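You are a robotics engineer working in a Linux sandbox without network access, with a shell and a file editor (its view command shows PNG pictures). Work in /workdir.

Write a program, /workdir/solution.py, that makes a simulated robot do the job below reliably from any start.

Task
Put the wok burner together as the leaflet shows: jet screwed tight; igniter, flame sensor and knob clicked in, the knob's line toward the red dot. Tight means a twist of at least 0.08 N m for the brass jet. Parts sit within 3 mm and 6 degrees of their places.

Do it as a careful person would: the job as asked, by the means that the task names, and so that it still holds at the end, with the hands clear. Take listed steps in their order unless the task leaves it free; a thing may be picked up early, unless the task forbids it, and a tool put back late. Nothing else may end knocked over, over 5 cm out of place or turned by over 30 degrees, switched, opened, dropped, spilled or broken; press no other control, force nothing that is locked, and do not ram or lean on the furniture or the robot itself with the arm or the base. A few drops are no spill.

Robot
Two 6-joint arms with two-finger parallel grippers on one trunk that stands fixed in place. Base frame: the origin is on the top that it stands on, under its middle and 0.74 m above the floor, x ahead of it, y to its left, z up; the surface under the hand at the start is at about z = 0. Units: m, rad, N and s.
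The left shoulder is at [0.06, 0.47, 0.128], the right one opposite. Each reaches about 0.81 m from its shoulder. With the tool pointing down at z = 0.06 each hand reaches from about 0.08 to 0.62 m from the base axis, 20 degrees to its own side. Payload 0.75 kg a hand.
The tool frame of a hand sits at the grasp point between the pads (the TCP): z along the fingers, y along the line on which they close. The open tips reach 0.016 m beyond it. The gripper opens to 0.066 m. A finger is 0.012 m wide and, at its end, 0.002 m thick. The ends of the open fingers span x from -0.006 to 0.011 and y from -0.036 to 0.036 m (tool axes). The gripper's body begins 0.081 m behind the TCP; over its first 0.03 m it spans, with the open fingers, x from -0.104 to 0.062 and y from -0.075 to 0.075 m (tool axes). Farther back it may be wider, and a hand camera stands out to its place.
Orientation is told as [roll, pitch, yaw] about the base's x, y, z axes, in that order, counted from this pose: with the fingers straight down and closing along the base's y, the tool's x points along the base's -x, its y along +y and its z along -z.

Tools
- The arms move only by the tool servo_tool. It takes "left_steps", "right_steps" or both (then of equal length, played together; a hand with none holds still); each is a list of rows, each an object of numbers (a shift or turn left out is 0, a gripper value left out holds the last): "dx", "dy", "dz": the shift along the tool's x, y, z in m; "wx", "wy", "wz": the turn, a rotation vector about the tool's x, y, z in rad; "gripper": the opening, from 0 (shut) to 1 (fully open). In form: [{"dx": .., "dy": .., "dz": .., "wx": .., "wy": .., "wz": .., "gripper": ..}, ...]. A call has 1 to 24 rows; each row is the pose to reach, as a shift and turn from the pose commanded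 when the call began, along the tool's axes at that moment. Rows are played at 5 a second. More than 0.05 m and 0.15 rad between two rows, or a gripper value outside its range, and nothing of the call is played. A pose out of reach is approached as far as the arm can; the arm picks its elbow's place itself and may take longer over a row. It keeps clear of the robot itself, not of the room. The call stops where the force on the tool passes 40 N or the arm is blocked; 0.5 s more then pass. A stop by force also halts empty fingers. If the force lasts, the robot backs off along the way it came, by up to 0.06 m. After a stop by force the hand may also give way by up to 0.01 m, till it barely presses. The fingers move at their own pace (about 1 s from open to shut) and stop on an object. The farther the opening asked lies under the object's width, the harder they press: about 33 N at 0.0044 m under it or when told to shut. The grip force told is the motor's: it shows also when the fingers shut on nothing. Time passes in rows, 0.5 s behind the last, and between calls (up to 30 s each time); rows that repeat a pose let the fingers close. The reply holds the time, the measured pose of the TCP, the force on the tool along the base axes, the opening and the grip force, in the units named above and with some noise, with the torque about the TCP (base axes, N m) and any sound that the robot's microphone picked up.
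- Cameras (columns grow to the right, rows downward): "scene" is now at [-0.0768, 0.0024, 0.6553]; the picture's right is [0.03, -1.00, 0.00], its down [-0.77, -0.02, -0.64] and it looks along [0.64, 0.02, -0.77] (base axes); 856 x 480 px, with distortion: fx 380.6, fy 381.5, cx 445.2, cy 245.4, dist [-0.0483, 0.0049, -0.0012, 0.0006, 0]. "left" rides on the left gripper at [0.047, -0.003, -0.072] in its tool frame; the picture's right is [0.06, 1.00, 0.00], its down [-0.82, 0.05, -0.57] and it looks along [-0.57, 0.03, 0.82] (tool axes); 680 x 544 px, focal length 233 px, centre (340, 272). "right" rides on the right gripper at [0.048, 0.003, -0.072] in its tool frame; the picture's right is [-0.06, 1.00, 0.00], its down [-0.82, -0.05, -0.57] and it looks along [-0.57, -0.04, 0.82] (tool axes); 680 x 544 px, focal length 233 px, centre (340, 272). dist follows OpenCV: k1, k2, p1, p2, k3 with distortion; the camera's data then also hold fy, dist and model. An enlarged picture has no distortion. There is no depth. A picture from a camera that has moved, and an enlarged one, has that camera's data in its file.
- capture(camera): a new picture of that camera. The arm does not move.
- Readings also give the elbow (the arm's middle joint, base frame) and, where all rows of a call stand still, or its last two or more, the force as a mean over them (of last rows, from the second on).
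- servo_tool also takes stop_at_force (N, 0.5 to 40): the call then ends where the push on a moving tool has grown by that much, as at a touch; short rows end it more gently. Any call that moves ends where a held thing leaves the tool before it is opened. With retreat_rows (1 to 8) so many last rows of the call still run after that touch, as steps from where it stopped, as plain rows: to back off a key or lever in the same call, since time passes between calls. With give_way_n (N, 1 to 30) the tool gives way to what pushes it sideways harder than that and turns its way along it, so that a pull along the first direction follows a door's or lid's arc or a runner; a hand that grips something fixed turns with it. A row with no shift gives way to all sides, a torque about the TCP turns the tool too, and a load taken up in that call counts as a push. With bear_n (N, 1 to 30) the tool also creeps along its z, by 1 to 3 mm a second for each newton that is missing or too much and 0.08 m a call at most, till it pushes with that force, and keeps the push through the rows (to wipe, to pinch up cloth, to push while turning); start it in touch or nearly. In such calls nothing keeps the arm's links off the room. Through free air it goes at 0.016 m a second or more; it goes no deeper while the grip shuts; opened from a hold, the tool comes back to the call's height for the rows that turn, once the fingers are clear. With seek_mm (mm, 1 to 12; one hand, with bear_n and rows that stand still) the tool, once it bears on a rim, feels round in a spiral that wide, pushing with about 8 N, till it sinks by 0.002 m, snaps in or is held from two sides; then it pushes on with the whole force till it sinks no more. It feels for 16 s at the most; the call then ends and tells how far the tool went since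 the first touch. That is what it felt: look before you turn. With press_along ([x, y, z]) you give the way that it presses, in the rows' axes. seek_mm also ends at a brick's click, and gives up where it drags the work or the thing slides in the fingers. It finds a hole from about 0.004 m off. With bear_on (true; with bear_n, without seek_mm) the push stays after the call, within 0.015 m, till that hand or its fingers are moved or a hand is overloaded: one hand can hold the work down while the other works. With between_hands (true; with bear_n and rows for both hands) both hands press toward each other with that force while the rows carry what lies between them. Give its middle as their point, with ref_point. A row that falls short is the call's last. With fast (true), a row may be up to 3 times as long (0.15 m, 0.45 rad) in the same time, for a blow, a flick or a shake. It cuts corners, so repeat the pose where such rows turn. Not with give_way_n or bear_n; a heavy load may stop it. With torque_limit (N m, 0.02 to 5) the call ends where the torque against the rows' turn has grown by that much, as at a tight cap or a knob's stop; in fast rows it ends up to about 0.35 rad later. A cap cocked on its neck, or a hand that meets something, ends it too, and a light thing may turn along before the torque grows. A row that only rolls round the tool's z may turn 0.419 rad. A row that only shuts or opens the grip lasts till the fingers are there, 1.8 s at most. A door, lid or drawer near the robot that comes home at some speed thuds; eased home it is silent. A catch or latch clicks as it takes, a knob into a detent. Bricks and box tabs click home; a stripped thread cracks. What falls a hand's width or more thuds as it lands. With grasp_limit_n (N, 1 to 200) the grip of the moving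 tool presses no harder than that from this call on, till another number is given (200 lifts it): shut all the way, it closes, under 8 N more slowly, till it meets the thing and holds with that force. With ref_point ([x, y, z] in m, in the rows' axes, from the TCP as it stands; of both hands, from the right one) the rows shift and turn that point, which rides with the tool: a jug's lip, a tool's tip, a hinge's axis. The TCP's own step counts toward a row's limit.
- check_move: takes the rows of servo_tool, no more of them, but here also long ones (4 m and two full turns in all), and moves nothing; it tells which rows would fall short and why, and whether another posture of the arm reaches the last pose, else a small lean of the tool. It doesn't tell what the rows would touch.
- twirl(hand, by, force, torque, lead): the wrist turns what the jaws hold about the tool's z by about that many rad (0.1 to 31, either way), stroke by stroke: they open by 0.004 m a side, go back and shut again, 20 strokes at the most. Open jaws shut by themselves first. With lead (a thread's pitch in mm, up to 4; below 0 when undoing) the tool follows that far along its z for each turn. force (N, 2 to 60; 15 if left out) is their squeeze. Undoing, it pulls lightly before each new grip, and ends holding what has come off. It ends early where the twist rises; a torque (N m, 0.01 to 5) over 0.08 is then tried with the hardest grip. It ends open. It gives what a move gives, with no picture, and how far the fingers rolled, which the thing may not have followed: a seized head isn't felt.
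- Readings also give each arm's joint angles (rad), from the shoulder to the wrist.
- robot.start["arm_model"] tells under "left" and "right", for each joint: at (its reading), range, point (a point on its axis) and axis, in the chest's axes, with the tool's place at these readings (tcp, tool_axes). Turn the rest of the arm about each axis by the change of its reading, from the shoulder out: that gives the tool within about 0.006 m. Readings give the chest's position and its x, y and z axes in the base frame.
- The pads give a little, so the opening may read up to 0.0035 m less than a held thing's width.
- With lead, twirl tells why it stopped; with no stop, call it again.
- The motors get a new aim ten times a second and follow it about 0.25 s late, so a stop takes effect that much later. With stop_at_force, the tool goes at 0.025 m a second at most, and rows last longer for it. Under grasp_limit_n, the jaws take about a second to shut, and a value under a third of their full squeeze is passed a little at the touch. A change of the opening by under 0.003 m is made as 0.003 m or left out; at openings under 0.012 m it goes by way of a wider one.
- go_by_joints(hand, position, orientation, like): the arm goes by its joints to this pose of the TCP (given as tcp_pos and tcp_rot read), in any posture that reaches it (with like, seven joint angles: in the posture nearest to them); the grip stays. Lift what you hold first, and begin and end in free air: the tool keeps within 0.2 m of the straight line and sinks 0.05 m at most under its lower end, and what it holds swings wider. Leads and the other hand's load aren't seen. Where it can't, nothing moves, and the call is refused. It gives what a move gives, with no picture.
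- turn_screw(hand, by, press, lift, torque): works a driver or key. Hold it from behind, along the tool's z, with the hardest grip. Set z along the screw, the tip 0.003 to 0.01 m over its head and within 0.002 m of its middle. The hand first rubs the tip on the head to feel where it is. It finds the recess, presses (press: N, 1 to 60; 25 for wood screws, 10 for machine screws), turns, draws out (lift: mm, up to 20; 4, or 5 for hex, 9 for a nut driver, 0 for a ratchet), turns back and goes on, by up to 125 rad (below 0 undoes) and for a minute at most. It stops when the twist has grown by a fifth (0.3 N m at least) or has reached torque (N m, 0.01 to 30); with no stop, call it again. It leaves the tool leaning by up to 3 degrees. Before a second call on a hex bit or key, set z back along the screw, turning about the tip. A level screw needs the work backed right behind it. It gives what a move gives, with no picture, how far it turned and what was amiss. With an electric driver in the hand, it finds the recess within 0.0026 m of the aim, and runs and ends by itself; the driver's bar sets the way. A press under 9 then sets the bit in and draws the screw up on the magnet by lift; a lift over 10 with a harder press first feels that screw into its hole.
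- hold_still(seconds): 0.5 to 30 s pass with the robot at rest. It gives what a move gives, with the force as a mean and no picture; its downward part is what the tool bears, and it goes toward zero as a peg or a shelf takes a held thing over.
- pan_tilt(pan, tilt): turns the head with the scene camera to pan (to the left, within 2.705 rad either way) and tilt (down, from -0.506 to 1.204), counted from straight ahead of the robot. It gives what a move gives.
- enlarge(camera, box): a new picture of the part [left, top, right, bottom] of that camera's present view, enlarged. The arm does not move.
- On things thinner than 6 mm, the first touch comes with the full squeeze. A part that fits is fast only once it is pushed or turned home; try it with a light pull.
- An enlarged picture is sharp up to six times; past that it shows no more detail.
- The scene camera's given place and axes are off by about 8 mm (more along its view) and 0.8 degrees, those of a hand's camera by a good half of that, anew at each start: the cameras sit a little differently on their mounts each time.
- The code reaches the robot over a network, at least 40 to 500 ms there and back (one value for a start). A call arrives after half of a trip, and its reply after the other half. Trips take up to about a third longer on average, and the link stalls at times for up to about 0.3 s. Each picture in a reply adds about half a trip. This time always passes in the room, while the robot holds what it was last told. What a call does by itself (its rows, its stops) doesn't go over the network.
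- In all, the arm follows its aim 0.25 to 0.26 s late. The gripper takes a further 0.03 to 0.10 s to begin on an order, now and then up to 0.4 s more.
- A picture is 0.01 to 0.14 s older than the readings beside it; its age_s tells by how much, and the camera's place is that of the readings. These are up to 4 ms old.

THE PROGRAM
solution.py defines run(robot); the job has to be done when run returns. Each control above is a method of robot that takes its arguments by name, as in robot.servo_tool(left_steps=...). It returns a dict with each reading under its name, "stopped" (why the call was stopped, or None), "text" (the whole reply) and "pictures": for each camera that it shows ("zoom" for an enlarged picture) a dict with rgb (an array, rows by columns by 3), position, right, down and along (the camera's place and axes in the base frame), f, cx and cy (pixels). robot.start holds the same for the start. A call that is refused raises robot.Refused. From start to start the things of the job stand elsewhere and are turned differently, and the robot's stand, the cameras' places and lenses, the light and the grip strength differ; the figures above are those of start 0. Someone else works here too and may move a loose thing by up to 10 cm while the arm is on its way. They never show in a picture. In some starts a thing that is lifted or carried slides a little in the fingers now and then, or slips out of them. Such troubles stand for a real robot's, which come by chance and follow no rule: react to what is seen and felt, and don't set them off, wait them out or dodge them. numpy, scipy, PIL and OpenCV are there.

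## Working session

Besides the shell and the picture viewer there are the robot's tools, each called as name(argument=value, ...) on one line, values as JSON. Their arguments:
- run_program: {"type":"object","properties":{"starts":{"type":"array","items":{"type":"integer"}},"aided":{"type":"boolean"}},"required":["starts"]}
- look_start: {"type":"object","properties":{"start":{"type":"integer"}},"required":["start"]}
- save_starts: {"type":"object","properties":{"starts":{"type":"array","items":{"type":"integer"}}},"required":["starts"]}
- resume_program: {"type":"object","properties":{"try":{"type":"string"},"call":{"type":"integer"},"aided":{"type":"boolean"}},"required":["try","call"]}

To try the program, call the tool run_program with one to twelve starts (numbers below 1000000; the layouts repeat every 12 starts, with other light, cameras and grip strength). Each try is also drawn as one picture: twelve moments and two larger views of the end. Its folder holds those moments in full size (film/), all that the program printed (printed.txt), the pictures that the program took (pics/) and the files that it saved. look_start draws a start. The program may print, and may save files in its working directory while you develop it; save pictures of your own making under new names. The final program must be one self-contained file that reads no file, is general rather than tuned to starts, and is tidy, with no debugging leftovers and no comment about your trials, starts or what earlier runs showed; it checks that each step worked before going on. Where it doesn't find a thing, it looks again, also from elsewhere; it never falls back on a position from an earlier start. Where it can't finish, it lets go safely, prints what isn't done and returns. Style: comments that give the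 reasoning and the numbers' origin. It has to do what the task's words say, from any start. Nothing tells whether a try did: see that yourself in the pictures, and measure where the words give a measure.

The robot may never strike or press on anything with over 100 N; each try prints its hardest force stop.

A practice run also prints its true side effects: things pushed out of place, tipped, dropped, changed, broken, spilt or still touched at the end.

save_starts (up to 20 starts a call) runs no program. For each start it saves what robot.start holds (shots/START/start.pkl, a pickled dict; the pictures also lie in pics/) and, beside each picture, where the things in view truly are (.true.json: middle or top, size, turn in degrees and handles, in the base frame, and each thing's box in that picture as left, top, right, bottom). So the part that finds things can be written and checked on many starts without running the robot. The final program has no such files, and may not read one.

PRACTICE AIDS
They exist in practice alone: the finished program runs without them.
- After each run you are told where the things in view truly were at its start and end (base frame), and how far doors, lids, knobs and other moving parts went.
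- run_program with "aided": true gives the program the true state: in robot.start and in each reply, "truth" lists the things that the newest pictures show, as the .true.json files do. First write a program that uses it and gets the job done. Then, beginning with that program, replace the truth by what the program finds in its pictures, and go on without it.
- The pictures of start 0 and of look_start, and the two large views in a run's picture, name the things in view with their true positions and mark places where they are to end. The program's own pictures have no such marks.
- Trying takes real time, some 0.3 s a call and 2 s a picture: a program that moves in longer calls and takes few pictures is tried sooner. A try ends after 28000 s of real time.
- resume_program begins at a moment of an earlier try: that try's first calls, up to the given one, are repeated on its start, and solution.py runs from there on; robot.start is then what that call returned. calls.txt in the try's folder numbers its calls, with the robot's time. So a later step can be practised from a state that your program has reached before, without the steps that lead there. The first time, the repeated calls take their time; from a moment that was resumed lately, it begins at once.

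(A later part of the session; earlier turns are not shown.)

```bash
cd /workdir; cat src/c_shapes.py src/d_arm.py
```

```text
# ----------------------------------------------------------------------------- the kit
# Sizes in this section are in mm and were measured on the kit. The burner's frame has its
# origin on the steel top under the jet, x away from the knob and z up.

def ring(inner, outer, height, lead):
    """A ring whose bore is chamfered at both ends."""
    return Turned([(outer, 0), (outer, height), (inner + lead, height), (inner, height - lead),
                   (inner, lead), (inner + lead, 0)])


def peg(radius, low, high, at=(0, 0)):
    return Turned([(0, low), (radius, low), (radius, high), (0, high)], at)


def slot(y, zs, angle=0.0):
    """The four walls that take the post of a pan support."""
    walls = ((12.4, 16.1), (-9, 9)), ((-15.6, 15.6), (5.3, 9))
    return [box(SLOT_R + side * np.array(xs), y + side * np.array(ys), zs, angle, creases=False)
            for xs, ys in walls for side in (1, -1)]


def place(x, y, z, angle=0.0):
    return pose(rotation=turn(angle * Z)) @ pose(np.array([x, y, z]) * MM)


SPINDLE_X, DOT_X, PIN_Y, SLOT_R, BOARD, TABLE = -115, -84, 69, 108, -45, -57
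SLOT_ANGLES = np.array([135, 45, -45, -135]) * DEG
RACK_YS = (-190, -250, -310, -370)
SLOTS = [place(SLOT_R, 0, 0, angle) for angle in SLOT_ANGLES]
RACKS = [place(SLOT_R, y, BOARD) for y in RACK_YS]
# The red dot, the collar and stud in the middle, the spindle, two sockets and four slots.
FITTINGS = [
    peg(3.8, 0, 0.1, (DOT_X, 0)),
    Turned([(15.8, 0), (20.8, 0), (20.8, 5.1), (19.3, 6.6), (15.8, 6.6)]),
    Turned([(0, 0), (7.9, 0), (7.9, 3.7), (2.9, 3.7), (2.9, 11), (1.9, 12), (0, 12)]),
    Turned([(0, 0), (8.1, 0), (8.1, 4.2), (7, 5.2), (2.9, 5.2), (2.9, 17.6), (1.7, 18.8),
            (0, 18.8)], (SPINDLE_X, 0)),
    *(Turned([(3, 0), (8, 0), (8, 13.7), (3.9, 13.7), (3, 12.6)], (0, y)) for y in (PIN_Y, -PIN_Y)),
    *(wall for angle in SLOT_ANGLES for wall in slot(0, (0, 17.3), angle))]
# The burner's base; the board under it and the table.
BASE = box((-150, 125), (-125, 125), (BOARD, 0))
TOPS = [Block([(x, side * y, z) for x, y in ((-183, 426), (-179, 430), (152, 430), (156, 426))
               for side in (1, -1) for z in (TABLE, BOARD)]),
        box((-600, 400), (-620, 620), (-100, TABLE))]
# On the board: the supports' racks, two holders and the bezel's rails.
STANDS = [*(wall for y in RACK_YS for wall in slot(y, (BOARD, BOARD + 13.5))),
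          *(peg(9, BOARD, BOARD + 14, (-132, y)) for y in (-250, -310)),
          *(box((-67, -17), (y - 3, y + 3), (BOARD, BOARD + 8)) for y in (-363, -387))]
# The leaflet leans behind the base; this is all the room that it may take.
LEAFLET = Block([(x, y, z) for y in (-270, 255)
                 for x, z in ((174, TABLE), (340, TABLE), (340, 270), (220, 270))])


class Part(Body):
    """A loose part. Its frame has the origin in the middle of its foot.

    seats: where it belongs, in the burner's frame. depth: how far it slides into its seat.
    holds: where fingers can take it, each (middle, width, ways, bites), with the hand's yaws
    in degrees and how far the tips may reach past that middle. marks: what shows its turn,
    which repeats folds times (0: it is round). rests: the tilts at which it lies still.
    """

    def __init__(self, name, colour, solids, seats, depth, holds, marks=(), folds=0,
                 rests=(0, 180), reversible=False, fastening=None):
        super().__init__(list(solids) + list(marks))
        self.name, self.colour, self.seats, self.holds = name, colour, seats, holds
        self.depth, self.folds, self.rests = depth * MM, folds, np.array(rests) * DEG
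        self.reversible, self.fastening = reversible, fastening
        self.marks = Body(marks, spacing=MM) if marks else None
        self.skin = self.surface(4 * MM)
        self.middle = (self.skin.min(0) + self.skin.max(0)) / 2
        self.radius = np.linalg.norm(self.skin - self.middle, axis=1).max()
        self.spacing = float(np.clip(self.radius / 20, 0.8 * MM, 2 * MM))
        self.outline = Body(solids, spacing=2 * self.spacing)
        self.seat = None        # the seat that it has been seen in

    @property
    def centre(self):
        return carry(self.T, self.middle)

    def about(self, centre, R):
        return pose(centre - R @ self.middle, R)


def kit():
    """The parts in the leaflet's order."""
    pin = [Turned([(0, 0), (2, 0), (3, 1), (3, 12.1), (6, 12.1), (6, 31.8), (1.9, 31.8),
                   (1.9, 41), (0, 41)])]
    pin_holds = [((0, 0, 22), 12, [0], (3.5, 2, 0.8))]
    support = [box((-11.6, 11.6), (-5, 5), (0, 65), creases=False),
               Block([(x, y, z) for y in (-5, 5) for x, z in (
                   (11.6, 65), (11.6, 77.3), (-61.2, 77.3), (-61.2, 69.4), (-32, 65))], False)]
    return [
        Part("jet", "brass",
             [Turned([(3.6, 0), (8.9, 0), (8.9, 13), (8, 13), (4, 17), (0, 17), (0, 10), (3, 10),
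                      (3, 0.6)])],
             [place(0, 0, 3.6)], 8.4, [((0, 0, 7.5), 17.6, [0], (3.5, 1.5))], rests=(0, 90, 180),
             fastening="thread"),
        Part("igniter", "white", pin, [place(0, PIN_Y, 1.8)], 12, pin_holds, rests=[90],
             fastening="click"),
        Part("flame sensor", "copper", pin, [place(0, -PIN_Y, 1.8)], 12, pin_holds, rests=[90],
             fastening="click"),
        Part("mixing tube", "grey", [ring(21.1, 26, 26, 1)], [place(0, 0, 0)], 7,
             [((0, 0, 16), 52, [0], [6])], rests=(0, 90), reversible=True),
        Part("burner head", "grey",
             [Turned([(10.8, 0), (19.5, 0), (20.5, 1), (20.5, 7), (26.1, 7), (26.1, 13),
                      (15.1, 13), (15.1, 22.2), (14, 23.4), (10.8, 23.4)]),
              Turned([(37.8, 7), (56, 7), (56, 13), (42.4, 13), (42.4, 17.6),
                      (41.2, 18.8), (37.8, 18.8)])],
             [place(0, 0, 19)], 7, [((0, 0, 19), 30.2, range(0, 120, 15), (4, 2.5))], folds=3,
             marks=[box((-37.7, -25.8), (-4.9, 4.9), (7.5, 12.2), k * 120 * DEG) for k in range(3)]),
        Part("flame ring", "brass", [ring(43, 56, 13, 1)], [place(0, 0, 32)], 6,
             [((0, 49.5, 10), 13, (0, 180), (3, 1.5))], rests=[0], reversible=True),
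        Part("cover ring", "black",
             [Turned([(38, 0), (41, 0), (42.3, 1), (42.3, 5.8), (58, 5.8), (58, 9.9), (56, 11.9),
                      (40, 11.9), (38, 9.9)])],
             [place(0, 0, 39.2)], 6, [((0, 48, 8), 20, (0, 180), [5])]),
        Part("crown", "brass", [ring(15.3, 21, 18, 1)], [place(0, 0, 32)], 10.5,
             [((0, 0, 12), 42, [0], (5, 3))], rests=(0, 90),
             reversible=True),
        Part("centre disc", "black",
             [Turned([(0, 0), (13.8, 0), (14.8, 1), (14.8, 5), (23, 5), (23, 10.2), (20.8, 12.4),
                      (0, 13.7)])],
             [place(0, 0, 45)], 5, [((0, 0, 7.5), 46, [0], (4.5, 3))]),
        *(Part("pan support", "black", support, SLOTS, 17.5,
               [((-6, 0, 68), 10, (0, 180), [8]), ((0, 0, 48), 23.2, (90, -90), [5])], folds=1) for _ in SLOTS),
        Part("bezel", "green", [ring(8.4, 23, 5, 0.7)], [place(SPINDLE_X, 0, 0)], 19,
             [((0, 0, 3), 46, [0], (1.8, 0.8, -0.3))], rests=[0], reversible=True),
        Part("knob", "black",
             [Turned([(3, 0), (17, 0), (17, 20), (15, 22), (0, 22), (0, 15), (3, 15)])],
             [place(SPINDLE_X, 0, 5.2)], 14, [((0, 0, 12), 34, range(0, 360, 15), [6])], folds=1,
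             marks=[box((1.5, 15), (-1.5, 1.5), (22, 22.2))], rests=(0, 90, 180), fastening="click")]


# The hand's frame has its origin midway between the fingertips and the axes of the tool.
OPEN = 0.066
# Sections of a finger: z, x from and to, y from and to (counted from the tip's inner face).
FINGER_END = (0, -4.9, 4.9, -0.2, 1.4), (-45, -23.5, 15.5, 5.1, 16.8)
FINGER_ROOT = ((-42, -23.5, 16, 4, 18), (-62, -32, 29, 4, 28), (-75, -32, 29, 5, 29),
               (-97, -23, 21, 5, 29))
# The fingers' rail, the two cameras and the wrist, with a little to spare.
PALM = [box((-34, 26), (-76, 76), (-124, -94)), box((20, 62), (-13, 13), (-101, -76)),
        box((-108, -52), (-23, 23), (-158, -106)), box((-54, 22), (-24, 24), (-245, -120))]


@functools.lru_cache(None)
def finger_pair(sections, gap_mm):
    return [Block([(x, side * (gap_mm / 2 + y), z) for z, x0, x1, y0, y1 in sections
                   for x in (x0, x1) for y in (y0, y1)], False) for side in (1, -1)]


def fingers(gap):
    return [piece for sections in (FINGER_END, FINGER_ROOT)
            for piece in finger_pair(sections, round(gap / MM))]


@functools.lru_cache(None)
def hand_cloud(gap_mm):
    """Points all over the hand, closest together at the fingers' ends."""
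    return np.vstack([Body(finger_pair(FINGER_END, gap_mm)).surface(5 * MM),
                      Body(finger_pair(FINGER_ROOT, gap_mm) + PALM).surface(16 * MM)])
# ----------------------------------------------------------------------------- an arm

class Trouble(Exception):
    """A step did not work out; the message tells what was seen or felt."""


DOWN = np.diag([-1.0, 1.0, -1.0])       # the tool's axes at roll = pitch = yaw = 0
JOINTS = [0, 1, 3, 4, 5, 6]             # of the seven readings, the third is no joint
# Rows stay a little under the 0.05 m, 0.15 rad and 0.419 rad of roll that servo_tool takes.
ROW_SHIFT, ROW_TURN, ROW_ROLL, ROWS = 0.047, 0.143, 0.41, 24
STIFFNESS = np.array([43, 265, 227, 78, 37, 10.4])      # of the joints' servos, N m / rad
RUN_UP = np.array([4, 6, 9, 6, 9, 6]) / 1000            # thrice the scatter of their commands, rad


def tool_axes(yaw, lean=0.0):
    """Fingers down, then leaning toward the heading yaw."""
    return turn(yaw * Z) @ turn(-lean * Y) @ DOWN


class Chain:
    """The kinematics of one arm, from the robot's own model."""

    def __init__(self, start, name):
        model, chest = start["arm_model"][name], np.array(start["chest position"])
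        self.zero = np.array(model["at"])[JOINTS]
        self.low, self.high = np.array(model["range"])[JOINTS].T
        self.points = np.array(model["point"])[JOINTS] + chest
        self.axes = unit(np.array(model["axis"])[JOINTS])
        axes = Rotation.from_matrix(np.array(model["tool_axes"]).T).as_matrix()
        self.tcp = pose(np.array(model["tcp"]) + chest, axes)
        # The model's rounding aside, the last joint turns exactly about the tool's z.
        self.handedness = np.sign(self.axes[5] @ axes[:, 2])
        self.points[5], self.axes[5] = self.tcp[:3, 3], self.handedness * axes[:, 2]
        self.shoulder = self.points[1]

    def links(self, q):
        """The tool's pose, and a point and the direction of each joint's axis."""
        M, points, axes = np.eye(4), [], []
        for point, axis, angle in zip(self.points, self.axes, q - self.zero):
            points.append(carry(M, point))
            axes.append(M[:3, :3] @ axis)
            R = turn(axis * angle)
            M = M @ pose(point - R @ point, R)
        return M @ self.tcp, np.array(points), np.array(axes)

    def forward(self, q):
        return self.links(q)[0]

    def jacobian(self, q, point):
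        _, points, axes = self.links(q)
        return np.c_[np.cross(axes, point - points), axes].T

    def gravity(self, q):
        """The weight's torque on each joint. Rough masses do: Lag scales the result."""
        T, p, axes = self.links(q)
        masses = ((0.8, 0.3 * p[1] + 0.7 * p[2], 2), (1.1, 0.3 * p[2] + 0.7 * p[4], 3),
                  (0.8, (p[4] + T[:3, 3]) / 2, 5))
        return sum((np.cross(at - p, -9.8 * mass * Z) * axes).sum(1) * (np.arange(6) < bearers)
                   for mass, at, bearers in masses)

    def solve(self, poses):
        """Joint angles for many tool poses, elbow up and wrist unflipped; NaN out of reach.
        The last three axes meet in a point, which splits the problem in two."""
        def about(axis, angles):
            return Rotation.from_rotvec(np.nan_to_num(angles)[:, None] * axis).as_matrix()

        def swing(axis, a, b):
            a, b = (v - np.multiply.outer(v @ axis, axis) for v in (a, b))
            return np.arctan2(np.cross(a, b) @ axis, (a * b).sum(-1))

        def undo(R, v):
            return np.einsum("nji,nj->ni", R, v)

        a, wrist = self.axes, self.points[4]
        upper, fore = self.points[2] - self.shoulder, wrist - self.points[2]
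        to = (poses @ np.r_[carry(inverse(self.tcp), wrist), 1])[:, :3] - self.shoulder
        waist = swing(a[0], np.cross(a[1], Z), to)
        cosine = ((to * to).sum(1) - upper @ upper - fore @ fore) / 2 / length(upper) / length(fore)
        elbow = np.arccos(cosine.clip(-1, 1)) - swing(a[2], upper, fore)
        lift = swing(a[1], upper + about(a[2], elbow) @ fore, undo(about(a[0], waist), to))
        R = about(a[0], waist) @ about(a[1], lift) @ about(a[2], elbow)
        R = R.transpose(0, 2, 1) @ poses[:, :3, :3] @ self.tcp[:3, :3].T
        sense = np.sign(swing(a[4], a[3], a[5]) * self.zero[4])
        roll = swing(a[3], a[4], sense * np.cross(a[3], R @ a[5]))
        pitch = swing(a[4], a[5], undo(about(a[3], roll), R @ a[5]))
        spin = swing(a[5], a[4], undo(about(a[3], roll) @ about(a[4], pitch), R @ a[4]))
        q = wrap(self.zero + np.c_[waist, lift, elbow, roll, pitch, spin])
        return np.where(abs(cosine)[:, None] < 1, q, np.nan)

    def discomfort(self, q, least=0.3):
        """0 for an easy posture, growing toward a stretched or folded elbow, a straight
        wrist and the joints' ends; infinite where the arm cannot be steered any more."""
        room = np.minimum(q - self.low, self.high - q)
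        upper, fore = self.points[2] - self.shoulder, self.points[4] - self.points[2]
        bend = angle_between(upper, fore) + q[:, 2] - self.zero[2]
        tight = np.c_[room / 0.3, bend / 0.8, q[:, 4] / 0.6, (2.9 - bend) / 0.5,
                      (2.2 - abs(q[:, 3])) / 0.9]
        cost = ((1 - tight).clip(0) ** 2).sum(1)
        return np.where((tight > least).all(1), 8 * cost, np.inf)


class Estimate:
    """Unknown weights of a linear model, learnt measurement by measurement (Kalman)."""

    def __init__(self, mean, deviation):
        self.mean, self.cover = np.array(mean, float), np.diag(np.square(deviation, dtype=float))

    def learn(self, rows, values, noise):
        gain = self.cover @ rows.T @ np.linalg.inv(rows @ self.cover @ rows.T + noise)
        self.mean += gain @ (values - rows @ self.mean)
        self.cover -= gain @ rows @ self.cover


class Lag:
    """How far a joint's command has to lead the joint: a sag under the arm's weight, and a
    friction that grows with that load and changes sides with the way the joint moves."""

    # Per joint, in mrad: offset, sag per N m, friction, friction per N m; typical values
    # of these arms, which each move then corrects.
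    TYPICAL = ((0, 0, 2.7, 0), (0, -2.7, 6, 1.5), (0, -1.3, 3.5, 0.6), (0, -15, 2.2, 1),
               (0, -10, 4, 2), (0, 0, 3.5, 0))
    DOUBT = ((1, 0, 0.7, 0), (3, 0.6, 2, 0.5), (3, 0.6, 1.5, 0.4), (1, 6, 0.7, 2), (2, 8, 1, 3),
             (1, 0, 1, 0))

    def __init__(self):
        self.weights = Estimate(np.ravel(self.TYPICAL) / 1000, np.ravel(self.DOUBT) / 1000)
        self.posture = np.zeros(6)

    @staticmethod
    def terms(torques, ways):
        return block_diag(*np.c_[np.ones(6), torques, ways, ways * abs(torques)])

    def lead(self, torques, ways):
        return self.terms(torques, ways) @ self.weights.mean

    def learn(self, q, torques, ways, leads, noise, slid):
        """Only joints that slid tell their lead. What the model misses changes with the posture."""
        drift, self.posture = 0.0003 + 0.003 * min(length(q - self.posture), 0.5), q
        self.weights.cover[::4, ::4] += drift ** 2 * np.eye(6)
        self.weights.learn(self.terms(torques, ways)[slid], leads[slid], noise[slid][:, slid])


class Arm:
    """One arm with its hand. All poses are true ones of the fingertips' frame, in the frame
    in which the head saw the burner; the motors' readings are corrected to that."""

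    def __init__(self, robot, name):
        self.robot, self.name, self.side = robot, name, 1 if name == "left" else -1
        self.chain, self.lag = Chain(robot.start, name), Lag()
        self.read(robot.start)
        self.aim, self.ways = self.q, np.zeros(6)
        self.tips = pose((3.6 * MM, 0, 15 * MM))      # the hand's frame in the tool's
        self.lens = Lens(robot, name)
        self.mount = inverse(self.command) @ camera_pose(robot.start["pictures"][name])
        self.eye = inverse(self.tips) @ self.mount      # the camera in the hand's frame
        self.part, self.grip, self.parked, self.clicked = None, None, False, False
        size = self.error_terms(self.q).shape[1]
        self.errors = Estimate(np.zeros(size), np.ones(size))

    # -- where the hand is

    def read(self, reply):
        # The angles come in steps of 1.5 mrad, the tool's place to 0.1 mm: use both.
        q = np.array(reply[self.name + "_joint angles"])[JOINTS]
        place = self.chain.forward(q)[:3, 3]
        J = self.chain.jacobian(q, place)[:3]
        miss = reply[self.name + "_tcp_pos"] - place
        self.q = q + J.T @ np.linalg.solve(J @ J.T + 0.2 ** 2 * np.eye(3), miss)
        self.gap = reply[self.name + "_width"]
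        self.reply = reply

    def view(self, points=None):
        """A picture by the hand's camera. Its given pose is finer than the joints' readings."""
        picture = self.lens.shoot(self.pose @ self.eye, points)
        T = self.chain.forward(self.q)
        J = self.chain.jacobian(self.q, T[:3, 3])
        miss = twist_between(T, camera_pose(picture) @ inverse(self.mount))
        self.q = self.q + np.linalg.lstsq(J, miss, rcond=1e-3)[0]
        return View(picture, self.pose @ self.eye)

    def error_terms(self, q):
        """How the hand's true pose differs from the read one, per unit of each likely cause:
        joint offsets and their change with the angle, bending, the hand's and the foot's seat."""
        T = self.chain.forward(q) @ self.tips
        J = self.chain.jacobian(q, T[:3, 3])
        foot = np.eye(6)
        foot[:3, 3:] = np.cross(np.eye(3), T[:3, 3] - self.chain.shoulder).T
        return np.hstack([spread(8 * MM, 0.3 * DEG), foot[:, 3:] * 0.8 * DEG, J * 1.5 * DEG,
                          J * np.sin(q) * 0.5 * DEG, J * np.cos(q) * 0.5 * DEG,
                          J * self.chain.gravity(q) / STIFFNESS * 0.3,
                          spread(4 * MM, 0.7 * DEG, 3 * DEG, T[:3, :3])])

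    def correction(self, q):
        tips = (self.chain.forward(q) @ self.tips)[:3, 3]
        return motion(self.error_terms(q) @ self.errors.mean, tips)

    def pose_at(self, q):
        return self.correction(q) @ self.chain.forward(q) @ self.tips

    @property
    def pose(self):
        return self.pose_at(self.q)

    def doubt(self):
        terms = self.error_terms(self.q)
        floor = spread(0.7 * MM, 0.25 * DEG) ** 2
        return np.linalg.cholesky(terms @ self.errors.cover @ terms.T + floor)

    def seen_at(self, T, cover):
        """Learns from a true pose. The plain offsets may drift, so the last look counts most."""
        self.errors.cover[:6, :6] += np.diag([0.05] * 3 + [0.3] * 3) ** 2
        twist = twist_between(self.chain.forward(self.q) @ self.tips, T)
        self.errors.learn(self.error_terms(self.q), twist,
                          9 * cover + spread(0.15 * MM, 0.05 * DEG) ** 2)

    def joints_for(self, poses):
        """Joint angles for many poses, to a few mm: enough to choose among them."""
        tips = inverse(self.chain.forward(self.q)) @ self.pose
        return self.chain.solve(np.asarray(poses) @ inverse(tips))

    def solve(self, T, leeway=6 * DEG):
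        """Joint angles for a pose. At the end of its reach the hand leans outward a little."""
        q, leans = self.q, np.arange(0, leeway + 1e-6, 0.5 * DEG)
        for _ in range(3):
            goal = inverse(self.correction(q)) @ T
            axis = unit(np.cross(goal[:3, 3] - self.chain.shoulder, Z))
            goals = np.tile(goal, (len(leans), 1, 1))
            goals[:, :3, :3] = Rotation.from_rotvec(np.outer(leans, axis)).as_matrix() @ goal[:3, :3]
            options = self.chain.solve(goals @ inverse(self.tips))
            usable = np.isfinite(self.chain.discomfort(options, 0.15))
            if not usable.any():
                raise Trouble(f"the {self.name} hand does not reach {T[:3, 3].round(3)}")
            q = options[usable.argmax()]
        return q

    def reaches(self, poses):
        """Whether it reaches all these poses without the wrist flipping between them."""
        try:
            return np.ptp([self.solve(T) for T in poses], axis=0).max() < 1
        except Trouble:
            return False

    def fingers(self):
        return Body(fingers(self.gap), self.pose)

    def limbs(self):
        """The hand, and upper arm and forearm as rods, for what they hide from the head."""
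        points = self.chain.links(self.q)[1]
        return [self.fingers(), Body(PALM, self.pose)] + [
            Body([peg(38, -25, length(b - a) / MM + 25)], pose(a, turn_onto(Z, unit(b - a))))
            for a, b in ((points[1], points[2]), (points[2], points[4]))]

    # -- moving it

    def call(self, control, aim, **arguments):
        """Calls a control that leaves the joints with this command, unless it is stopped:
        then the robot takes the measured pose for its command."""
        try:
            reply = getattr(self.robot, control)(**arguments)
        except self.robot.Refused as refusal:
            raise Trouble(f"the {self.name} arm refused: {refusal}") from None
        self.read(reply)
        self.clicked |= "click" in reply["text"]
        self.aim = self.q if reply["stopped"] else aim
        if reply["stopped"]:
            raise Trouble(f"the {self.name} arm was {reply['stopped']}")

    @property
    def command(self):
        return self.chain.forward(self.aim)

    def send(self, aims, gap=None, **options):
        """Plays joint commands as rows of servo_tool, split to its limits."""
        path = [self.aim]
        for aim in aims:
            step = twist_between(self.chain.forward(path[-1]), self.chain.forward(aim))
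            limit = ROW_TURN if (aim - path[-1])[:5].any() else ROW_ROLL
            count = int(max(length(step[:3]) / ROW_SHIFT, length(step[3:]) / limit)) + 1
            path += list(np.linspace(path[-1], aim, count + 1)[1:])
        for first in range(1, len(path), ROWS):
            some, rows = path[first:first + ROWS], []
            for aim in some:
                step = twist_of(inverse(self.command) @ self.chain.forward(aim), np.zeros(3))
                rows.append(dict(zip(("dx", "dy", "dz", "wx", "wy", "wz"), step.tolist())))
            if gap is not None:
                rows[0]["gripper"] = float(np.clip(gap / OPEN, 0, 1))
            self.call("servo_tool", some[-1], **{self.name + "_steps": rows}, **options)

    def jump(self, aim):
        """Gives the joints a new command directly. Rows of servo_tool land up to a tenth of
        their length off; this is good to 0.2 mm and makes the commanded pose known again."""
        T = self.chain.forward(aim)
        angles = Rotation.from_matrix(T[:3, :3] @ DOWN).as_euler("xyz")
        self.call("go_by_joints", aim, hand=self.name, position=T[:3, 3].tolist(),
                  orientation=angles.tolist(), like=np.insert(aim, 2, 0).tolist())

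    def leading(self, path):
        """The commands under which the joints really run along the path. A joint that is to
        stay is kept amid its friction."""
        path = np.array([self.q, *path])
        aims, moving = [], np.ptp(path, axis=0) > 0.0015
        for before, q in zip(path, path[1:]):
            self.ways = np.where(abs(q - before) > 1e-4, np.sign(q - before), self.ways) * moving
            aims.append(q + self.lag.lead(self.chain.gravity(q), self.ways))
        return aims

    def follow(self, path, gap=None):
        aims = self.leading(path)
        self.send(aims + aims[-1:], gap)     # one row more lets the arm come to rest

    def step(self, q):
        """Goes to near joint angles through free air, and learns from where it comes to rest."""
        before = self.q
        self.jump(self.leading([q])[0])
        self.call("hold_still", self.aim, seconds=0.5)
        # The robot solves for the joints to some 3 mrad of the tool's turn.
        scatter = np.linalg.solve(self.chain.jacobian(self.q, self.command[:3, 3]),
                                  spread(0.25 * MM, 0.003))
        self.lag.learn(self.q, self.chain.gravity(self.q), self.ways, self.aim - self.q,
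                       scatter @ scatter.T, self.ways * (self.q - before) > RUN_UP / 2)

    def near(self, T):
        """Joint angles for a near pose: over a few cm the joints' way there is straight."""
        q = self.solve(T)
        if abs(q - self.q).max() > 1:
            raise Trouble(f"the {self.name} wrist would have to flip")
        return q

    def move(self, T):
        self.step(self.near(T))

    def feel(self, T, step=2 * MM):
        """Moves in short rows to a pose that may lie beyond a touch."""
        twist = twist_between(self.pose, T)
        count = int(max(length(twist[:3]), length(twist[3:]) / 10) / step) + 2
        self.follow(np.linspace(self.q, self.near(T), count)[1:])

    def approach(self, T, back, within):
        """Comes to pose T from the offset back. Only a joint that slides ends where it is
        told, so all get a run-up; what is learnt from a miss corrects the next attempt."""
        goal = self.near(T)
        way = goal - self.solve(shifted(T, back))
        before = goal - np.copysign(np.maximum(abs(way), RUN_UP), way)
        for attempt in range(4):
            self.step(before)
            self.step(goal)
            if length((T - self.pose)[:3, 3] / within) < 1 + 0.3 * attempt:
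                break

    def push(self, force):
        """Leans on what the hand touches with this force. The joints are springs, so a mere
        shift of the command would push sideways as well."""
        torques = self.chain.jacobian(self.q, self.pose[:3, 3])[:3].T @ force
        self.ways = np.clip(torques / STIFFNESS / 0.005, -1, 1)
        aim = self.q + torques / STIFFNESS + self.lag.lead(self.chain.gravity(self.q), self.ways)
        self.send([(self.aim + aim) / 2, aim, aim])

    def swing(self, corners, pace=0.95):
        """Joint angles through some postures, a row apart, slower at both ends."""
        path = np.vstack([np.linspace(a, b, 5, False) for a, b in zip(corners, corners[1:])]
                         + [corners[-1]])
        poses = [self.chain.forward(q) for q in path]
        twists = [twist_between(A, B) for A, B in zip(poses, poses[1:])]
        rows = np.cumsum([0] + [max(length(t[:3]) / ROW_SHIFT, length(t[3:]) / ROW_TURN, 1e-6)
                                for t in twists])
        speeds = np.r_[0.4, np.ones(int(rows[-1] / pace + 0.3)), 0.4]
        marks = rows[-1] * speeds.cumsum() / speeds.sum()
        return list(np.transpose([np.interp(marks, rows, angles) for angles in path.T]))

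    def jaws(self, gap, force=200):
        self.send([self.aim], gap, grasp_limit_n=force)

    def roll(self, angle, **options):
        """Turns the last joint alone, to that angle about the tool's z."""
        goal = np.r_[self.aim[:5], self.chain.handedness * angle]
        count = int(abs(goal - self.aim).max() / ROW_ROLL) + 2
        self.send([*np.linspace(self.aim, goal, count)[1:], goal], **options)
```

```bash
cd /workdir; cat src/e_find.py src/f_plan.py
```

```text
# ----------------------------------------------------------------------------- finding parts

# Brightness, red over green and green over blue (logarithms): the middle and the spread of
# each paint, wide enough for daylight, lamplight and shade.
COLOURS = {"brass": ((4.55, 0.22, 0.6), (0.45, 0.2, 0.2)),
           "copper": ((4.85, 0.42, 0.4), (0.45, 0.17, 0.25)),
           "white": ((5.35, 0, 0), (0.28, 0.12, 0.12)),
           "grey": ((4.75, 0.08, 0.08), (0.35, 0.12, 0.12)),
           "black": ((4.2, -0.05, -0.08), (0.5, 0.13, 0.16)),
           "green": ((4.95, -0.45, -0.1), (0.45, 0.15, 0.15)),
           "red": ((4.7, 1, -0.05), (0.5, 0.3, 0.3))}
SURE, FAINT = 0.55, 0.3    # shares of a part's edges: wood grain and clutter give under 0.4
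UPRIGHT = 0.03              # decides between upright and upside down where both fit alike


def tones(logs):
    return logs @ np.array([[1 / 3, 1, 0], [1 / 3, -1, 1], [1 / 3, 0, -1]], np.float32)


def likeness(values, middle, width):
    return np.exp(-0.5 * (((values - middle) / width) ** 2).sum(-1))


def paint_match(views, part, blockers):
    """How much of the part's visible surface has the part's colour."""
    found = [0.0]
    for view in views:
        rays = unit(carry(part.T, part.middle + 0.9 * (part.skin - part.middle)) - view.eye)
        depth = part.cut(view.eye, rays)
        free = depth < first_cut(blockers, view.eye, rays)
        points = view.eye + rays[free] * depth[free, None]
        u, v = view.project(points[view.shows(points)])[0].round().astype(int).T
        found += list(likeness(tones(view.level(0)[v, u]), *COLOURS[part.colour]))
    return float(np.mean(found))


def credible(support, views, part, blockers):
    """Clear edges are enough, since glossy paint mirrors its surroundings; faint ones
    need the right colour too."""
    return support + min(paint_match(views, part, blockers), SURE - FAINT) > SURE + 0.05


class Chart:
    """Views from one place, laid flat as a map of the table, for the search by colour."""

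    CELL = 2 * MM

    def __init__(self, views, tops):
        self.views, self.eye = views, views[0].eye
        x, y = np.mgrid[0.02:0.74:self.CELL, -0.7:0.74:self.CELL]
        self.points = np.dstack([x, y, tops.T[2, 3] + (BOARD + 8) * MM + 0 * x]).astype(np.float32)
        self.tones, seen = np.zeros_like(self.points), np.zeros(x.shape, bool)
        for view in views:
            u, v = (view.project(self.points)[0] / 2).astype(np.float32).transpose(2, 0, 1)
            shown = view.shows(self.points)
            self.tones[shown] = tones(cv2.remap(view.level(1), u, v, cv2.INTER_LINEAR)[shown])
            seen |= shown
        rays = unit(self.points - self.eye).reshape(-1, 3)
        heights = self.eye[2] + rays[:, 2] * tops.cut(self.eye, rays) - tops.T[2, 3]
        heights = (heights.reshape(x.shape) / MM).round()
        # A spot is odd where it differs from the surface that belongs there: the steel, the
        # base's sides, the board, the table, or the dark plates under the arms.
        plates = (x < 0.165) & (abs(abs(y) - 0.46) < 0.105)
        surfaces = [(heights == 0, 5), ((heights < 0) & (heights > BOARD), 5), (heights == BOARD, 5),
                    ((heights == TABLE) & ~plates, 13), (plates & (y > 0), 13), (plates & (y < 0), 13)]
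        self.odd = (seen & (heights >= TABLE)).astype(np.float32)
        for area, doubt in surfaces:
            if (area & seen).any():
                near = ndimage.maximum_filter(area, doubt)
                self.odd[near] *= 1 - self.plainness(area & seen)[near]

    def plainness(self, area):
        """How like its surface each spot is. Shade is followed by a mean over some 30 mm
        that leaves out what stands out."""
        ground = np.median(self.tones[area], axis=0)
        for _ in range(3):
            weights = area * (likeness(self.tones, ground, (0.2, 0.04, 0.07)) + 1e-3)
            sums = np.dstack([self.tones * weights[..., None], weights]).astype(np.float32)
            sums = cv2.blur(cv2.blur(sums, (31, 31)), (31, 31))
            ground = sums[..., :3] / (sums[..., 3:] + 1e-9)
        return likeness(self.tones, ground, (0.25, 0.05, 0.08))

    def spots(self, colour, inner, outer, blockers, count):
        """Rays to the likeliest patches of that colour with the shape of that ring or disc."""
        patches = self.odd * likeness(self.tones, *COLOURS[colour])
        known = patches > 0.05
        known[known] = np.isfinite(first_cut(blockers, self.eye, unit(self.points[known] - self.eye)))
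        patches[ndimage.binary_dilation(known)] = 0
        half = int(outer / self.CELL) + 9
        x, y = self.CELL * np.mgrid[-half:half + 1, -half:half + 1]
        radii, sectors = np.hypot(x, y), (np.arctan2(y, x) % np.pi * 6 / np.pi).astype(int)
        on, *around = (cv2.filter2D(patches, -1, area / area.sum()) for area in (
            (radii >= inner) & (radii <= outer),
            *((radii > outer + 8 * MM) & (sectors == k) for k in range(6))))
        # A stripe, such as the board's edge, goes on to both sides; a part does not.
        merit = cv2.GaussianBlur(on - 0.9 * np.max(around, axis=0), (0, 0), 1.5)
        peaks = np.nonzero((merit == ndimage.maximum_filter(merit, 9)) & (merit > 0.02))
        best = np.argsort(-merit[peaks])[:count]
        return list(zip(merit[peaks][best], unit(self.points[peaks][best] - self.eye)))


def leaning(tilts, step):
    """Rotations that tip a part by each tilt in all directions, about a step apart."""
    return [turn(way * Z) @ turn(tilt * Y) for tilt in tilts
            for way in np.linspace(0, 2 * np.pi, int(2 * np.pi * np.sin(tilt) / step) + 1, False)]


def attitudes(part, level):
    """How a part may lie on a level top, or else leaning on something."""
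    if part.name == "pan support":
        return [turn(way * Z) @ turn(side * X) for way in np.arange(0, 360, 6) * DEG
                for side in (np.pi / 2, -np.pi / 2)]
    step = min(4 * MM / part.radius, 14 * DEG)
    if level:
        return leaning(part.rests, step)
    # The board's edge lifts one side of a part by 12 mm.
    tilts = np.arange(0, np.pi, step)
    near = abs(tilts[:, None] - part.rests).min(1) < 17 * MM / part.radius
    return leaning(tilts[near], step)


def spin_marks(views, part, T, blockers):
    """Turns a part about its axis to where its spokes or its line show."""
    def merit(angle):
        marks = part.marks.at(T @ pose(rotation=turn(angle * Z)))
        traces = [Trace(view, [marks], [part.outline.at(T), *blockers], T[:3, 3]) for view in views]
        return sum(len(trace.points) * (trace.scores(np.zeros((1, 6)), MM)[0] - 0.2)
                   for trace in traces if len(trace.points))
    return T @ pose(rotation=turn(Z * max(np.arange(0, 360 / part.folds, 5) * DEG, key=merit)))


class Sighting:
    """A part fitted to some views, starting from pose T that is off by about shift and tilt."""

    def __init__(self, views, part, T, blockers, shift, tilt, spun=False):
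        centre = carry(T, part.middle)
        unsure = spread(shift, tilt, tilt if part.folds and not spun else 1e-4, T[:3, :3])
        grain = float(np.clip(max(shift, tilt * part.radius) / 2, 0.7 * MM, 2 * MM))
        model = part.outline if spun else part
        fit = Fit(views, [model.at(T)], blockers, centre, unsure, grain)
        if spun:
            T = spin_marks(views, part, fit.M @ T, blockers)
            fit = Fit(views, [part.at(T)], blockers, carry(T, part.middle),
                      spread(shift, tilt, 5 * DEG, T[:3, :3]), MM, search=False)
        self.T, self.support, self.cover = fit.M @ T, fit.support, fit.cover
        # Few edges agree by chance more easily than many.
        self.merit = fit.support * fit.count / (fit.count + 6) + UPRIGHT * self.T[2, 2]


def recognise(views, part, centre, rotations, blockers, possible):
    """The best sighting of the part near a point, in any of these rotations."""
    view = min(views, key=lambda v: abs(v.project(centre)[0] / v.size - 0.5).max())
    reach = np.clip(part.radius, 15 * MM, 22 * MM)     # a half hidden patch lies off the middle
    steps = np.arange(-reach, reach, 1.4 * MM)
    across = turn_onto(Z, unit(centre - view.eye))[:, :2]
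    shifts = np.array(list(itertools.product(steps, steps))) @ across.T
    near = centre + (part.skin - part.middle) * 1.2
    hiding = [body for body in blockers if isinstance(body, Part)
              and np.isfinite(body.cut(near, unit(view.eye - near))).any()]
    tried = []
    for R in rotations:
        T = part.about(centre, R)
        trace = Trace(view, [part.outline.at(T)], hiding, centre)
        if len(trace.points):
            scores = trace.scores(np.c_[shifts, 0 * shifts], 1.5 * MM, 80)
            tried.append((scores.max() + UPRIGHT * R[2, 2], shifted(T, shifts[scores.argmax()])))
    views = [v for v in views if v.shows(carry(part.about(centre, np.eye(3)), part.skin)).any()]
    sightings = []
    for _, T in sorted(tried, key=lambda entry: -entry[0])[:40]:
        if len(sightings) < 4 and possible(T) and all(
                angle_between(T[:3, 2], other.T[:3, 2]) > 2 * MM / part.radius
                for other in sightings):
            sightings.append(Sighting(views, part, T, blockers, 2 * MM, 3 * MM / part.radius,
                                      bool(part.marks)))
    return max(sightings, key=lambda sighting: sighting.merit, default=None)


class Place(collections.namedtuple("Place", "body local")):
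    """A pose that goes along with a body."""

    @property
    def T(self):
        return self.body.T @ self.local


class Bench:
    """What is known of the burner, of the furniture around it and of the parts."""

    def __init__(self, burner, shoulders):
        self.parts = kit()
        self.fittings, self.tops = Body(FITTINGS, burner), Body([BASE, *TOPS], burner)
        self.stands, self.leaflet = Body(STANDS, burner), Body([LEAFLET], burner)
        self.feet = [Body([peg(75, -128, 40)], pose(shoulder)) for shoulder in shoulders]

    @property
    def burner(self):
        return self.fittings.T

    def move_burner(self, T):
        """The burner stands loose on the board, and takes along what is on it."""
        M = levelled(T, self.burner[2, 3]) @ inverse(self.burner)
        for body in [self.fittings] + [part for part in self.things()[2:] if self.on_burner(part.centre)]:
            body.T = M @ body.T
        base = Block(carry(inverse(self.tops.T) @ self.burner, BASE.corners) / MM)
        self.tops = Body([base, *TOPS], self.tops.T)

    def on_burner(self, point):
        return BASE.distance(carry(inverse(self.burner), [point]) * [1, 1, 0] - MM * Z)[0] < 0

    def things(self, but=None):
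        """All that stands on the tops."""
        return [self.fittings, self.stands] + [
            part for part in self.parts if part is not but and part.T is not None]

    def solids(self, but=None):
        return [self.tops, *self.things(but)]

    def obstacles(self, but=None):
        return [*self.things(but), self.leaflet, *self.feet]

    def free(self, part, seats, racks=()):
        """Those of some seats on the burner and racks on the board that no other part is in."""
        taken = [other.T[:3, 3] for other in self.things(part)[2:] if other.name == part.name]
        places = [Place(self.stands, T) for T in racks] + [Place(self.fittings, T) for T in seats]
        return [place for place in places
                if all(length(place.T[:3, 3] - foot) > 20 * MM for foot in taken)]

    def grounded(self, part, T, eye):
        """Slides a part along the line of sight till it rests on something, as one picture
        tells its direction far better than its distance. None if it could not lie so."""
        bearers = [self.tops, self.fittings, self.stands] + [
            other for other in self.parts if other.seat is not None]
        skin = carry(T, part.skin[::len(part.skin) // 300 + 1])
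        shifts = np.arange(-24, 24, 0.8)[:, None] * MM * unit(carry(T, part.middle) - eye)
        room = distances(bearers, (skin + shifts[:, None]).reshape(-1, 3), 4 * MM)
        room = room.reshape(len(shifts), -1)
        # Of two touches the farther one counts: a part may lie tucked behind an edge.
        best = (abs(room.min(1)) - 0.08 * MM * np.arange(len(shifts))).argmin()
        feet = skin[room[best] < 3 * MM] - carry(T, part.middle)
        ways = np.array([heading(k * 30 * DEG) for k in range(12)])
        if abs(room[best].min()) < 1.5 * MM and (feet @ ways.T).max(0).min() > -4 * MM:
            return shifted(T, shifts[best])
        return None

    def heights(self, points, but=None):
        """How high whatever stands under these points reaches."""
        above = np.atleast_2d(points) * [1, 1, 0] + 0.3 * Z
        return 0.3 - first_cut(self.solids(but), above, 0 * above - Z)

    def level_around(self, part, centre):
        around = [centre + share * part.radius * heading(k * 22.5 * DEG)
                  for k in range(16) for share in (0.5, 1.1)]
        return np.ptp(self.heights(around, part).clip(-1)) < 2 * MM

    def search(self, chart, part, hiders):
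        """Poses in which the chart's views may show the part, the likeliest first."""
        blockers, found = self.solids(part) + hiders, []
        radii = np.linalg.norm(part.skin[:, :2] - part.middle[:2], axis=1)
        spots = chart.spots(part.colour, radii.min() - 4 * MM, max(radii.max(), 8 * MM),
                            self.obstacles(part) + hiders, 6)
        for patch, ray in spots:
            ground = self.tops.cut(chart.eye, ray[None])[0]
            if np.isinf(ground) or (found and patch < 0.5 * spots[0][0]):
                continue
            centre = chart.eye + ray * (ground + 9 * MM / ray[2])
            rotations = attitudes(part, self.level_around(part, centre))
            seen = recognise(chart.views, part, centre, rotations, blockers,
                             lambda T: self.grounded(part, T, chart.eye) is not None)
            if seen and seen.merit > FAINT:
                paint = paint_match(chart.views, part.at(seen.T), blockers)
                T = self.grounded(part, seen.T, chart.eye)
                if paint > 0.15 and T is not None and distances(
                        self.things(part), carry(T, part.skin), MM).min() > -3 * MM:
                    found.append((seen.merit + 0.4 * patch + 0.2 * paint, T))
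        return [T for _, T in sorted(found, key=lambda entry: -entry[0])]


# ----------------------------------------------------------------------------- planning

ROOM = 12 * MM      # the fingers come this much wider than the part
BACK = 45 * MM      # from this far back along its fingers the hand looks, comes and leaves
ABOVE = 15 * MM     # a part is lifted this far clear before it travels
HANDLING = 1.5      # what one more taking or setting down costs, against awkward postures

Grip = collections.namedtuple("Grip", "G width cost")      # G: the hand in the part's frame
Leg = collections.namedtuple("Leg", "arm grip start goal final")


def opening(grip):
    return min(grip.width + ROOM, OPEN)


@functools.lru_cache(None)
def grips(part):
    """All ways to hold a part, with the hand tipped about its closing line in steps."""
    found, body = [], part.at(np.eye(4))
    for rank, (middle, width, ways, bites) in enumerate(part.holds):
        for way, tilt, bite in itertools.product(ways, np.arange(-180, 180, 7.5), bites):
            R = tool_axes(way * DEG, tilt * DEG)
            G = pose((middle + bite * R[:, 2]) * MM, R)
            if body.distance(carry(G, hand_cloud(round(width))), MM).min() > -1.5 * MM:
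                found.append(Grip(G, width * MM, 0.5 * rank + 0.2 * (bites[0] - bite)))
    return found


def alike(part, T):
    """The poses in which the part looks the same as in T."""
    if not part.folds:
        if part.reversible and T[2, 2] < -0.5:
            T = part.about(carry(T, part.middle), T[:3, :3] @ DOWN)
        # Begin with a level closing line, which is the only good one for a lying part.
        T = T @ pose(rotation=turn(Z * bearing(T[2, :3])))
    angles = np.linspace(0, 2 * np.pi, part.folds or 24, False)
    return np.array([T @ pose(rotation=turn(angle * Z)) for angle in angles])


class Planner:
    """Chooses hands, grips, stopovers and ways through the air."""

    def __init__(self, bench, arms, eye):
        self.bench, self.arms, self.eye = bench, arms, eye

    def awkwardness(self, arm, hands, width):
        """A quick cost of many hand poses: infinite out of reach or with a corner in a top."""
        cost = np.full(hands.shape[:-2], np.inf)
        likely = (hands[..., 2, 2] < -0.2) & (abs(hands[..., 2, 1]) < 0.6)
        H = hands[likely]
        if len(H):
            q = arm.joints_for(H)
            value = (arm.chain.discomfort(q) + np.arccos(-H[:, 2, 2].clip(-1)) ** 2
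                     + np.nan_to_num(0.1 * abs(q[:, 3]) + 0.05 * abs(q[:, 5])))
            some = np.flatnonzero(np.isfinite(value))
            corners = np.vstack([solid.corners for solid in fingers(width)[:2] + PALM])
            points = corners @ H[some, :3, :3].transpose(0, 2, 1) + H[some, None, :3, 3]
            room = self.bench.tops.distance(points.reshape(-1, 3), MM)
            value[some[(room.reshape(points.shape[:2]) < -0.3 * MM).any(1)]] = np.inf
            cost[likely] = value
        return cost

    def crowding(self, arm, part, T, grip):
        """The cost of how near the open hand comes to other things, at the part, backed off
        and lifted. The wish for room grows from the fingertips back, as the hand may be
        turned a few degrees from where it is thought to be."""
        H = T @ grip.G
        poses = [H, H @ pose(-BACK * Z), shifted(H, (part.depth + ABOVE) * Z)]
        cloud, tight = hand_cloud(round(opening(grip) / MM)), []
        points = np.vstack([carry(hand, cloud) for hand in poses])
        for bodies, least in (([self.bench.tops], 1.5 * MM), (self.bench.obstacles(part), 5 * MM)):
            wish = np.tile(least + np.minimum(-0.12 * cloud[:, 2], 12 * MM), len(poses))
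            tight.append(((distances(bodies, points, 18 * MM) + 0.8 * MM) / wish).min())
        if min(tight) < 0.3 or not arm.reaches(poses):
            return np.inf
        hidden = Body(fingers(grip.width) + PALM, H).cut(T[:3, 3], unit([self.eye - T[:3, 3]]))
        return 4 * ((1 - np.array(tight)).clip(0) ** 2).sum() + 0.7 * np.isfinite(hidden[0])

    def stopovers(self, part):
        """Free places to set the part down for a new grip, each with its cost. Near the
        steel top's edge the hand can come in flat, which turning a part over needs."""
        bench = self.bench
        if part.name == "pan support":
            return [(place, 0.0) for place in bench.free(part, SLOTS, RACKS)]
        spots = [(x, side * y, z) for side in (1, -1) for x, y, z in (
            (-60, 25, 0), (-122, 45, 0), (-122, 98, 0), (-32, 100, 0), (32, 100, 0),
            (-110, 200, BOARD), (-20, 215, BOARD), (-245, 40, TABLE), (-245, 130, TABLE))]
        lying = leaning([np.pi / 2], 31 * DEG) if np.pi / 2 in part.rests else []
        found = []
        for spot, R in itertools.product(spots, [np.eye(3)] * (0 in part.rests) + lying):
            rise = -((part.skin - part.middle) @ R[2]).min()
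            body = bench.stands if spot[2] else bench.fittings
            local = part.about(np.array(spot) * MM + rise * Z, R)
            T = body.T @ local
            if distances(bench.obstacles(part), carry(T, part.skin)).min() > 8 * MM and (
                    bench.level_around(part, carry(T, part.middle))):
                # A part with a mark can be left in several turns; a lying one may roll.
                turns = np.linspace(0, 2 * np.pi / part.folds, 6, False) if (
                    part.folds and R[2, 2] > 0.5) else [0]
                found += [(Place(body, local @ pose(rotation=turn(a * Z))), 0.3 * (1 - R[2, 2]))
                          for a in turns]
        return found

    def leg(self, part, seat, shunned):
        """The first carry on the cheapest way to the seat. Places and grips make a graph; its
        edges get their slow cost, the crowding, only once a cheapest way runs over them."""
        choices = grips(part)
        G, own = np.array([g.G for g in choices]), np.array([g.cost for g in choices])

        def table(placings, extra):
            hands = placings[:, None] @ G
            return extra + HANDLING + np.hstack(
                [self.awkwardness(arm, hands, choices[0].width) + own / 2 for arm in self.arms])

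        def cheapest():
            best = np.inf, None
            for tried in itertools.count():
                least = np.array([t.min(0) for t in tables])
                nodes, ways = np.nonzero(np.isfinite(least))
                graph = sparse.csr_matrix((least[nodes, ways], (nodes, len(tables) + ways)),
                                          (sum(least.shape),) * 2)
                hope, onward = sparse.csgraph.dijkstra(graph, False, 1, True)
                if best[0] <= hope[0] + 0.004 * tried:     # ever less choosy as the search drags on
                    return best
                node, steps = 0, []
                while node != 1:
                    way, after = onward[node] - len(tables), onward[onward[node]]
                    steps += [(end, tables[end][:, way].argmin(), way) for end in (node, after)]
                    node = after
                for node, k, way in set(steps) - checked:
                    arm, grip = self.arms[way // len(G)], choices[way % len(G)]
                    tables[node][k, way] += self.crowding(arm, part, places[node][k], grip)
                checked.update(steps)
                total = sum(tables[node][k, way] for node, k, way in steps)
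                if total < best[0]:
                    best = total, steps

        places, bodies, checked = [alike(part, part.T), alike(part, seat.T)], [None, seat.body], set()
        tables = [table(placings, 0.0) for placings in places]
        for H in shunned:
            # A grip that has failed makes its neighbours (within about 25 degrees) dearer.
            agreement = ((places[0][:, None] @ G)[..., :3, :3] * H[:3, :3]).sum((2, 3))
            tables[0] += np.tile(1.0 * (agreement > 2.8), 2)
        total, steps = cheapest()
        if total > tables[0].min() + tables[1].min() + 2 * HANDLING:
            for stopover, extra in self.stopovers(part):
                places.append(alike(part, stopover.T))
                bodies.append(stopover.body)
                tables.append(table(places[-1], extra))
            total, steps = cheapest()
        if steps is None:
            raise Trouble(f"no hand can bring the {part.name} to its place")
        self.debug = total, len(checked), [(n, self.arms[w // len(G)].name, places[n][k], choices[w % len(G)], tables[n][k, w]) for n, k, w in steps]
        (_, first, way), (node, second, _) = steps[:2]
        goal = Place(bodies[node], inverse(bodies[node].T) @ places[node][second])
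        return Leg(self.arms[way // len(G)], choices[way % len(G)], places[0][first], goal, node == 1)

    def route(self, arm, T, gap):
        """Joint angles on a free way to pose T, no higher than need be, in case the load
        should slip out."""
        cloud = hand_cloud(round(gap / MM))[::2]
        if arm.part:
            load = arm.part.skin[::len(arm.part.skin) // 150 + 1]
            cloud = np.vstack([cloud, carry(inverse(arm.grip.G), load)])
        bodies = [self.bench.tops, *self.bench.obstacles(arm.part)]

        def room(path):
            hands = [arm.pose_at(q) for q in path]
            points = np.vstack([carry(hand, cloud) for hand in hands])
            return distances(bodies, points, ABOVE).reshape(len(path), -1).min(1)

        ends, best = [arm.pose, T], (-np.inf, None)
        first, last = arm.q, arm.solve(T)
        at_ends = room([first, last])
        low = min(H[2, 3] for H in ends)
        options = itertools.product(np.arange(0, 0.2, 0.02), (0, 0.05, 0.1, 0.17))
        for rise, pull in sorted(options, key=sum):
            try:
                vias = [arm.solve(shifted(H, max(low + rise - H[2, 3], 0) * Z), 0.7) for H in ends]
                middle = arm.pose_at(np.mean(vias, axis=0))
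                inward = unit((arm.chain.shoulder - middle[:3, 3]) * [1, 1, 0])
                middle = shifted(middle, pull * inward + max(low + rise - middle[2, 3], 0) * Z)
                corners = [first, vias[0], arm.solve(middle, 0.7), vias[1], last]
            except Trouble:
                continue
            path = arm.swing(corners, 0.5)
            way = np.cumsum([0] + [length(b - a) for a, b in zip(path, path[1:])])
            # Near its ends the way can have no more room than they have.
            wish = np.minimum(at_ends[0] + 0.05 * way, at_ends[1] + 0.05 * (way[-1] - way))
            spare = (room(path) - np.minimum(wish, ABOVE)).min()
            if spare > best[0]:
                best = spare, corners
            if spare > -2 * MM:
                break
        if best[0] < -9 * MM:
            raise Trouble(f"the {arm.name} hand has no free way to {T[:3, 3].round(3)}")
        return arm.swing(best[1])
```

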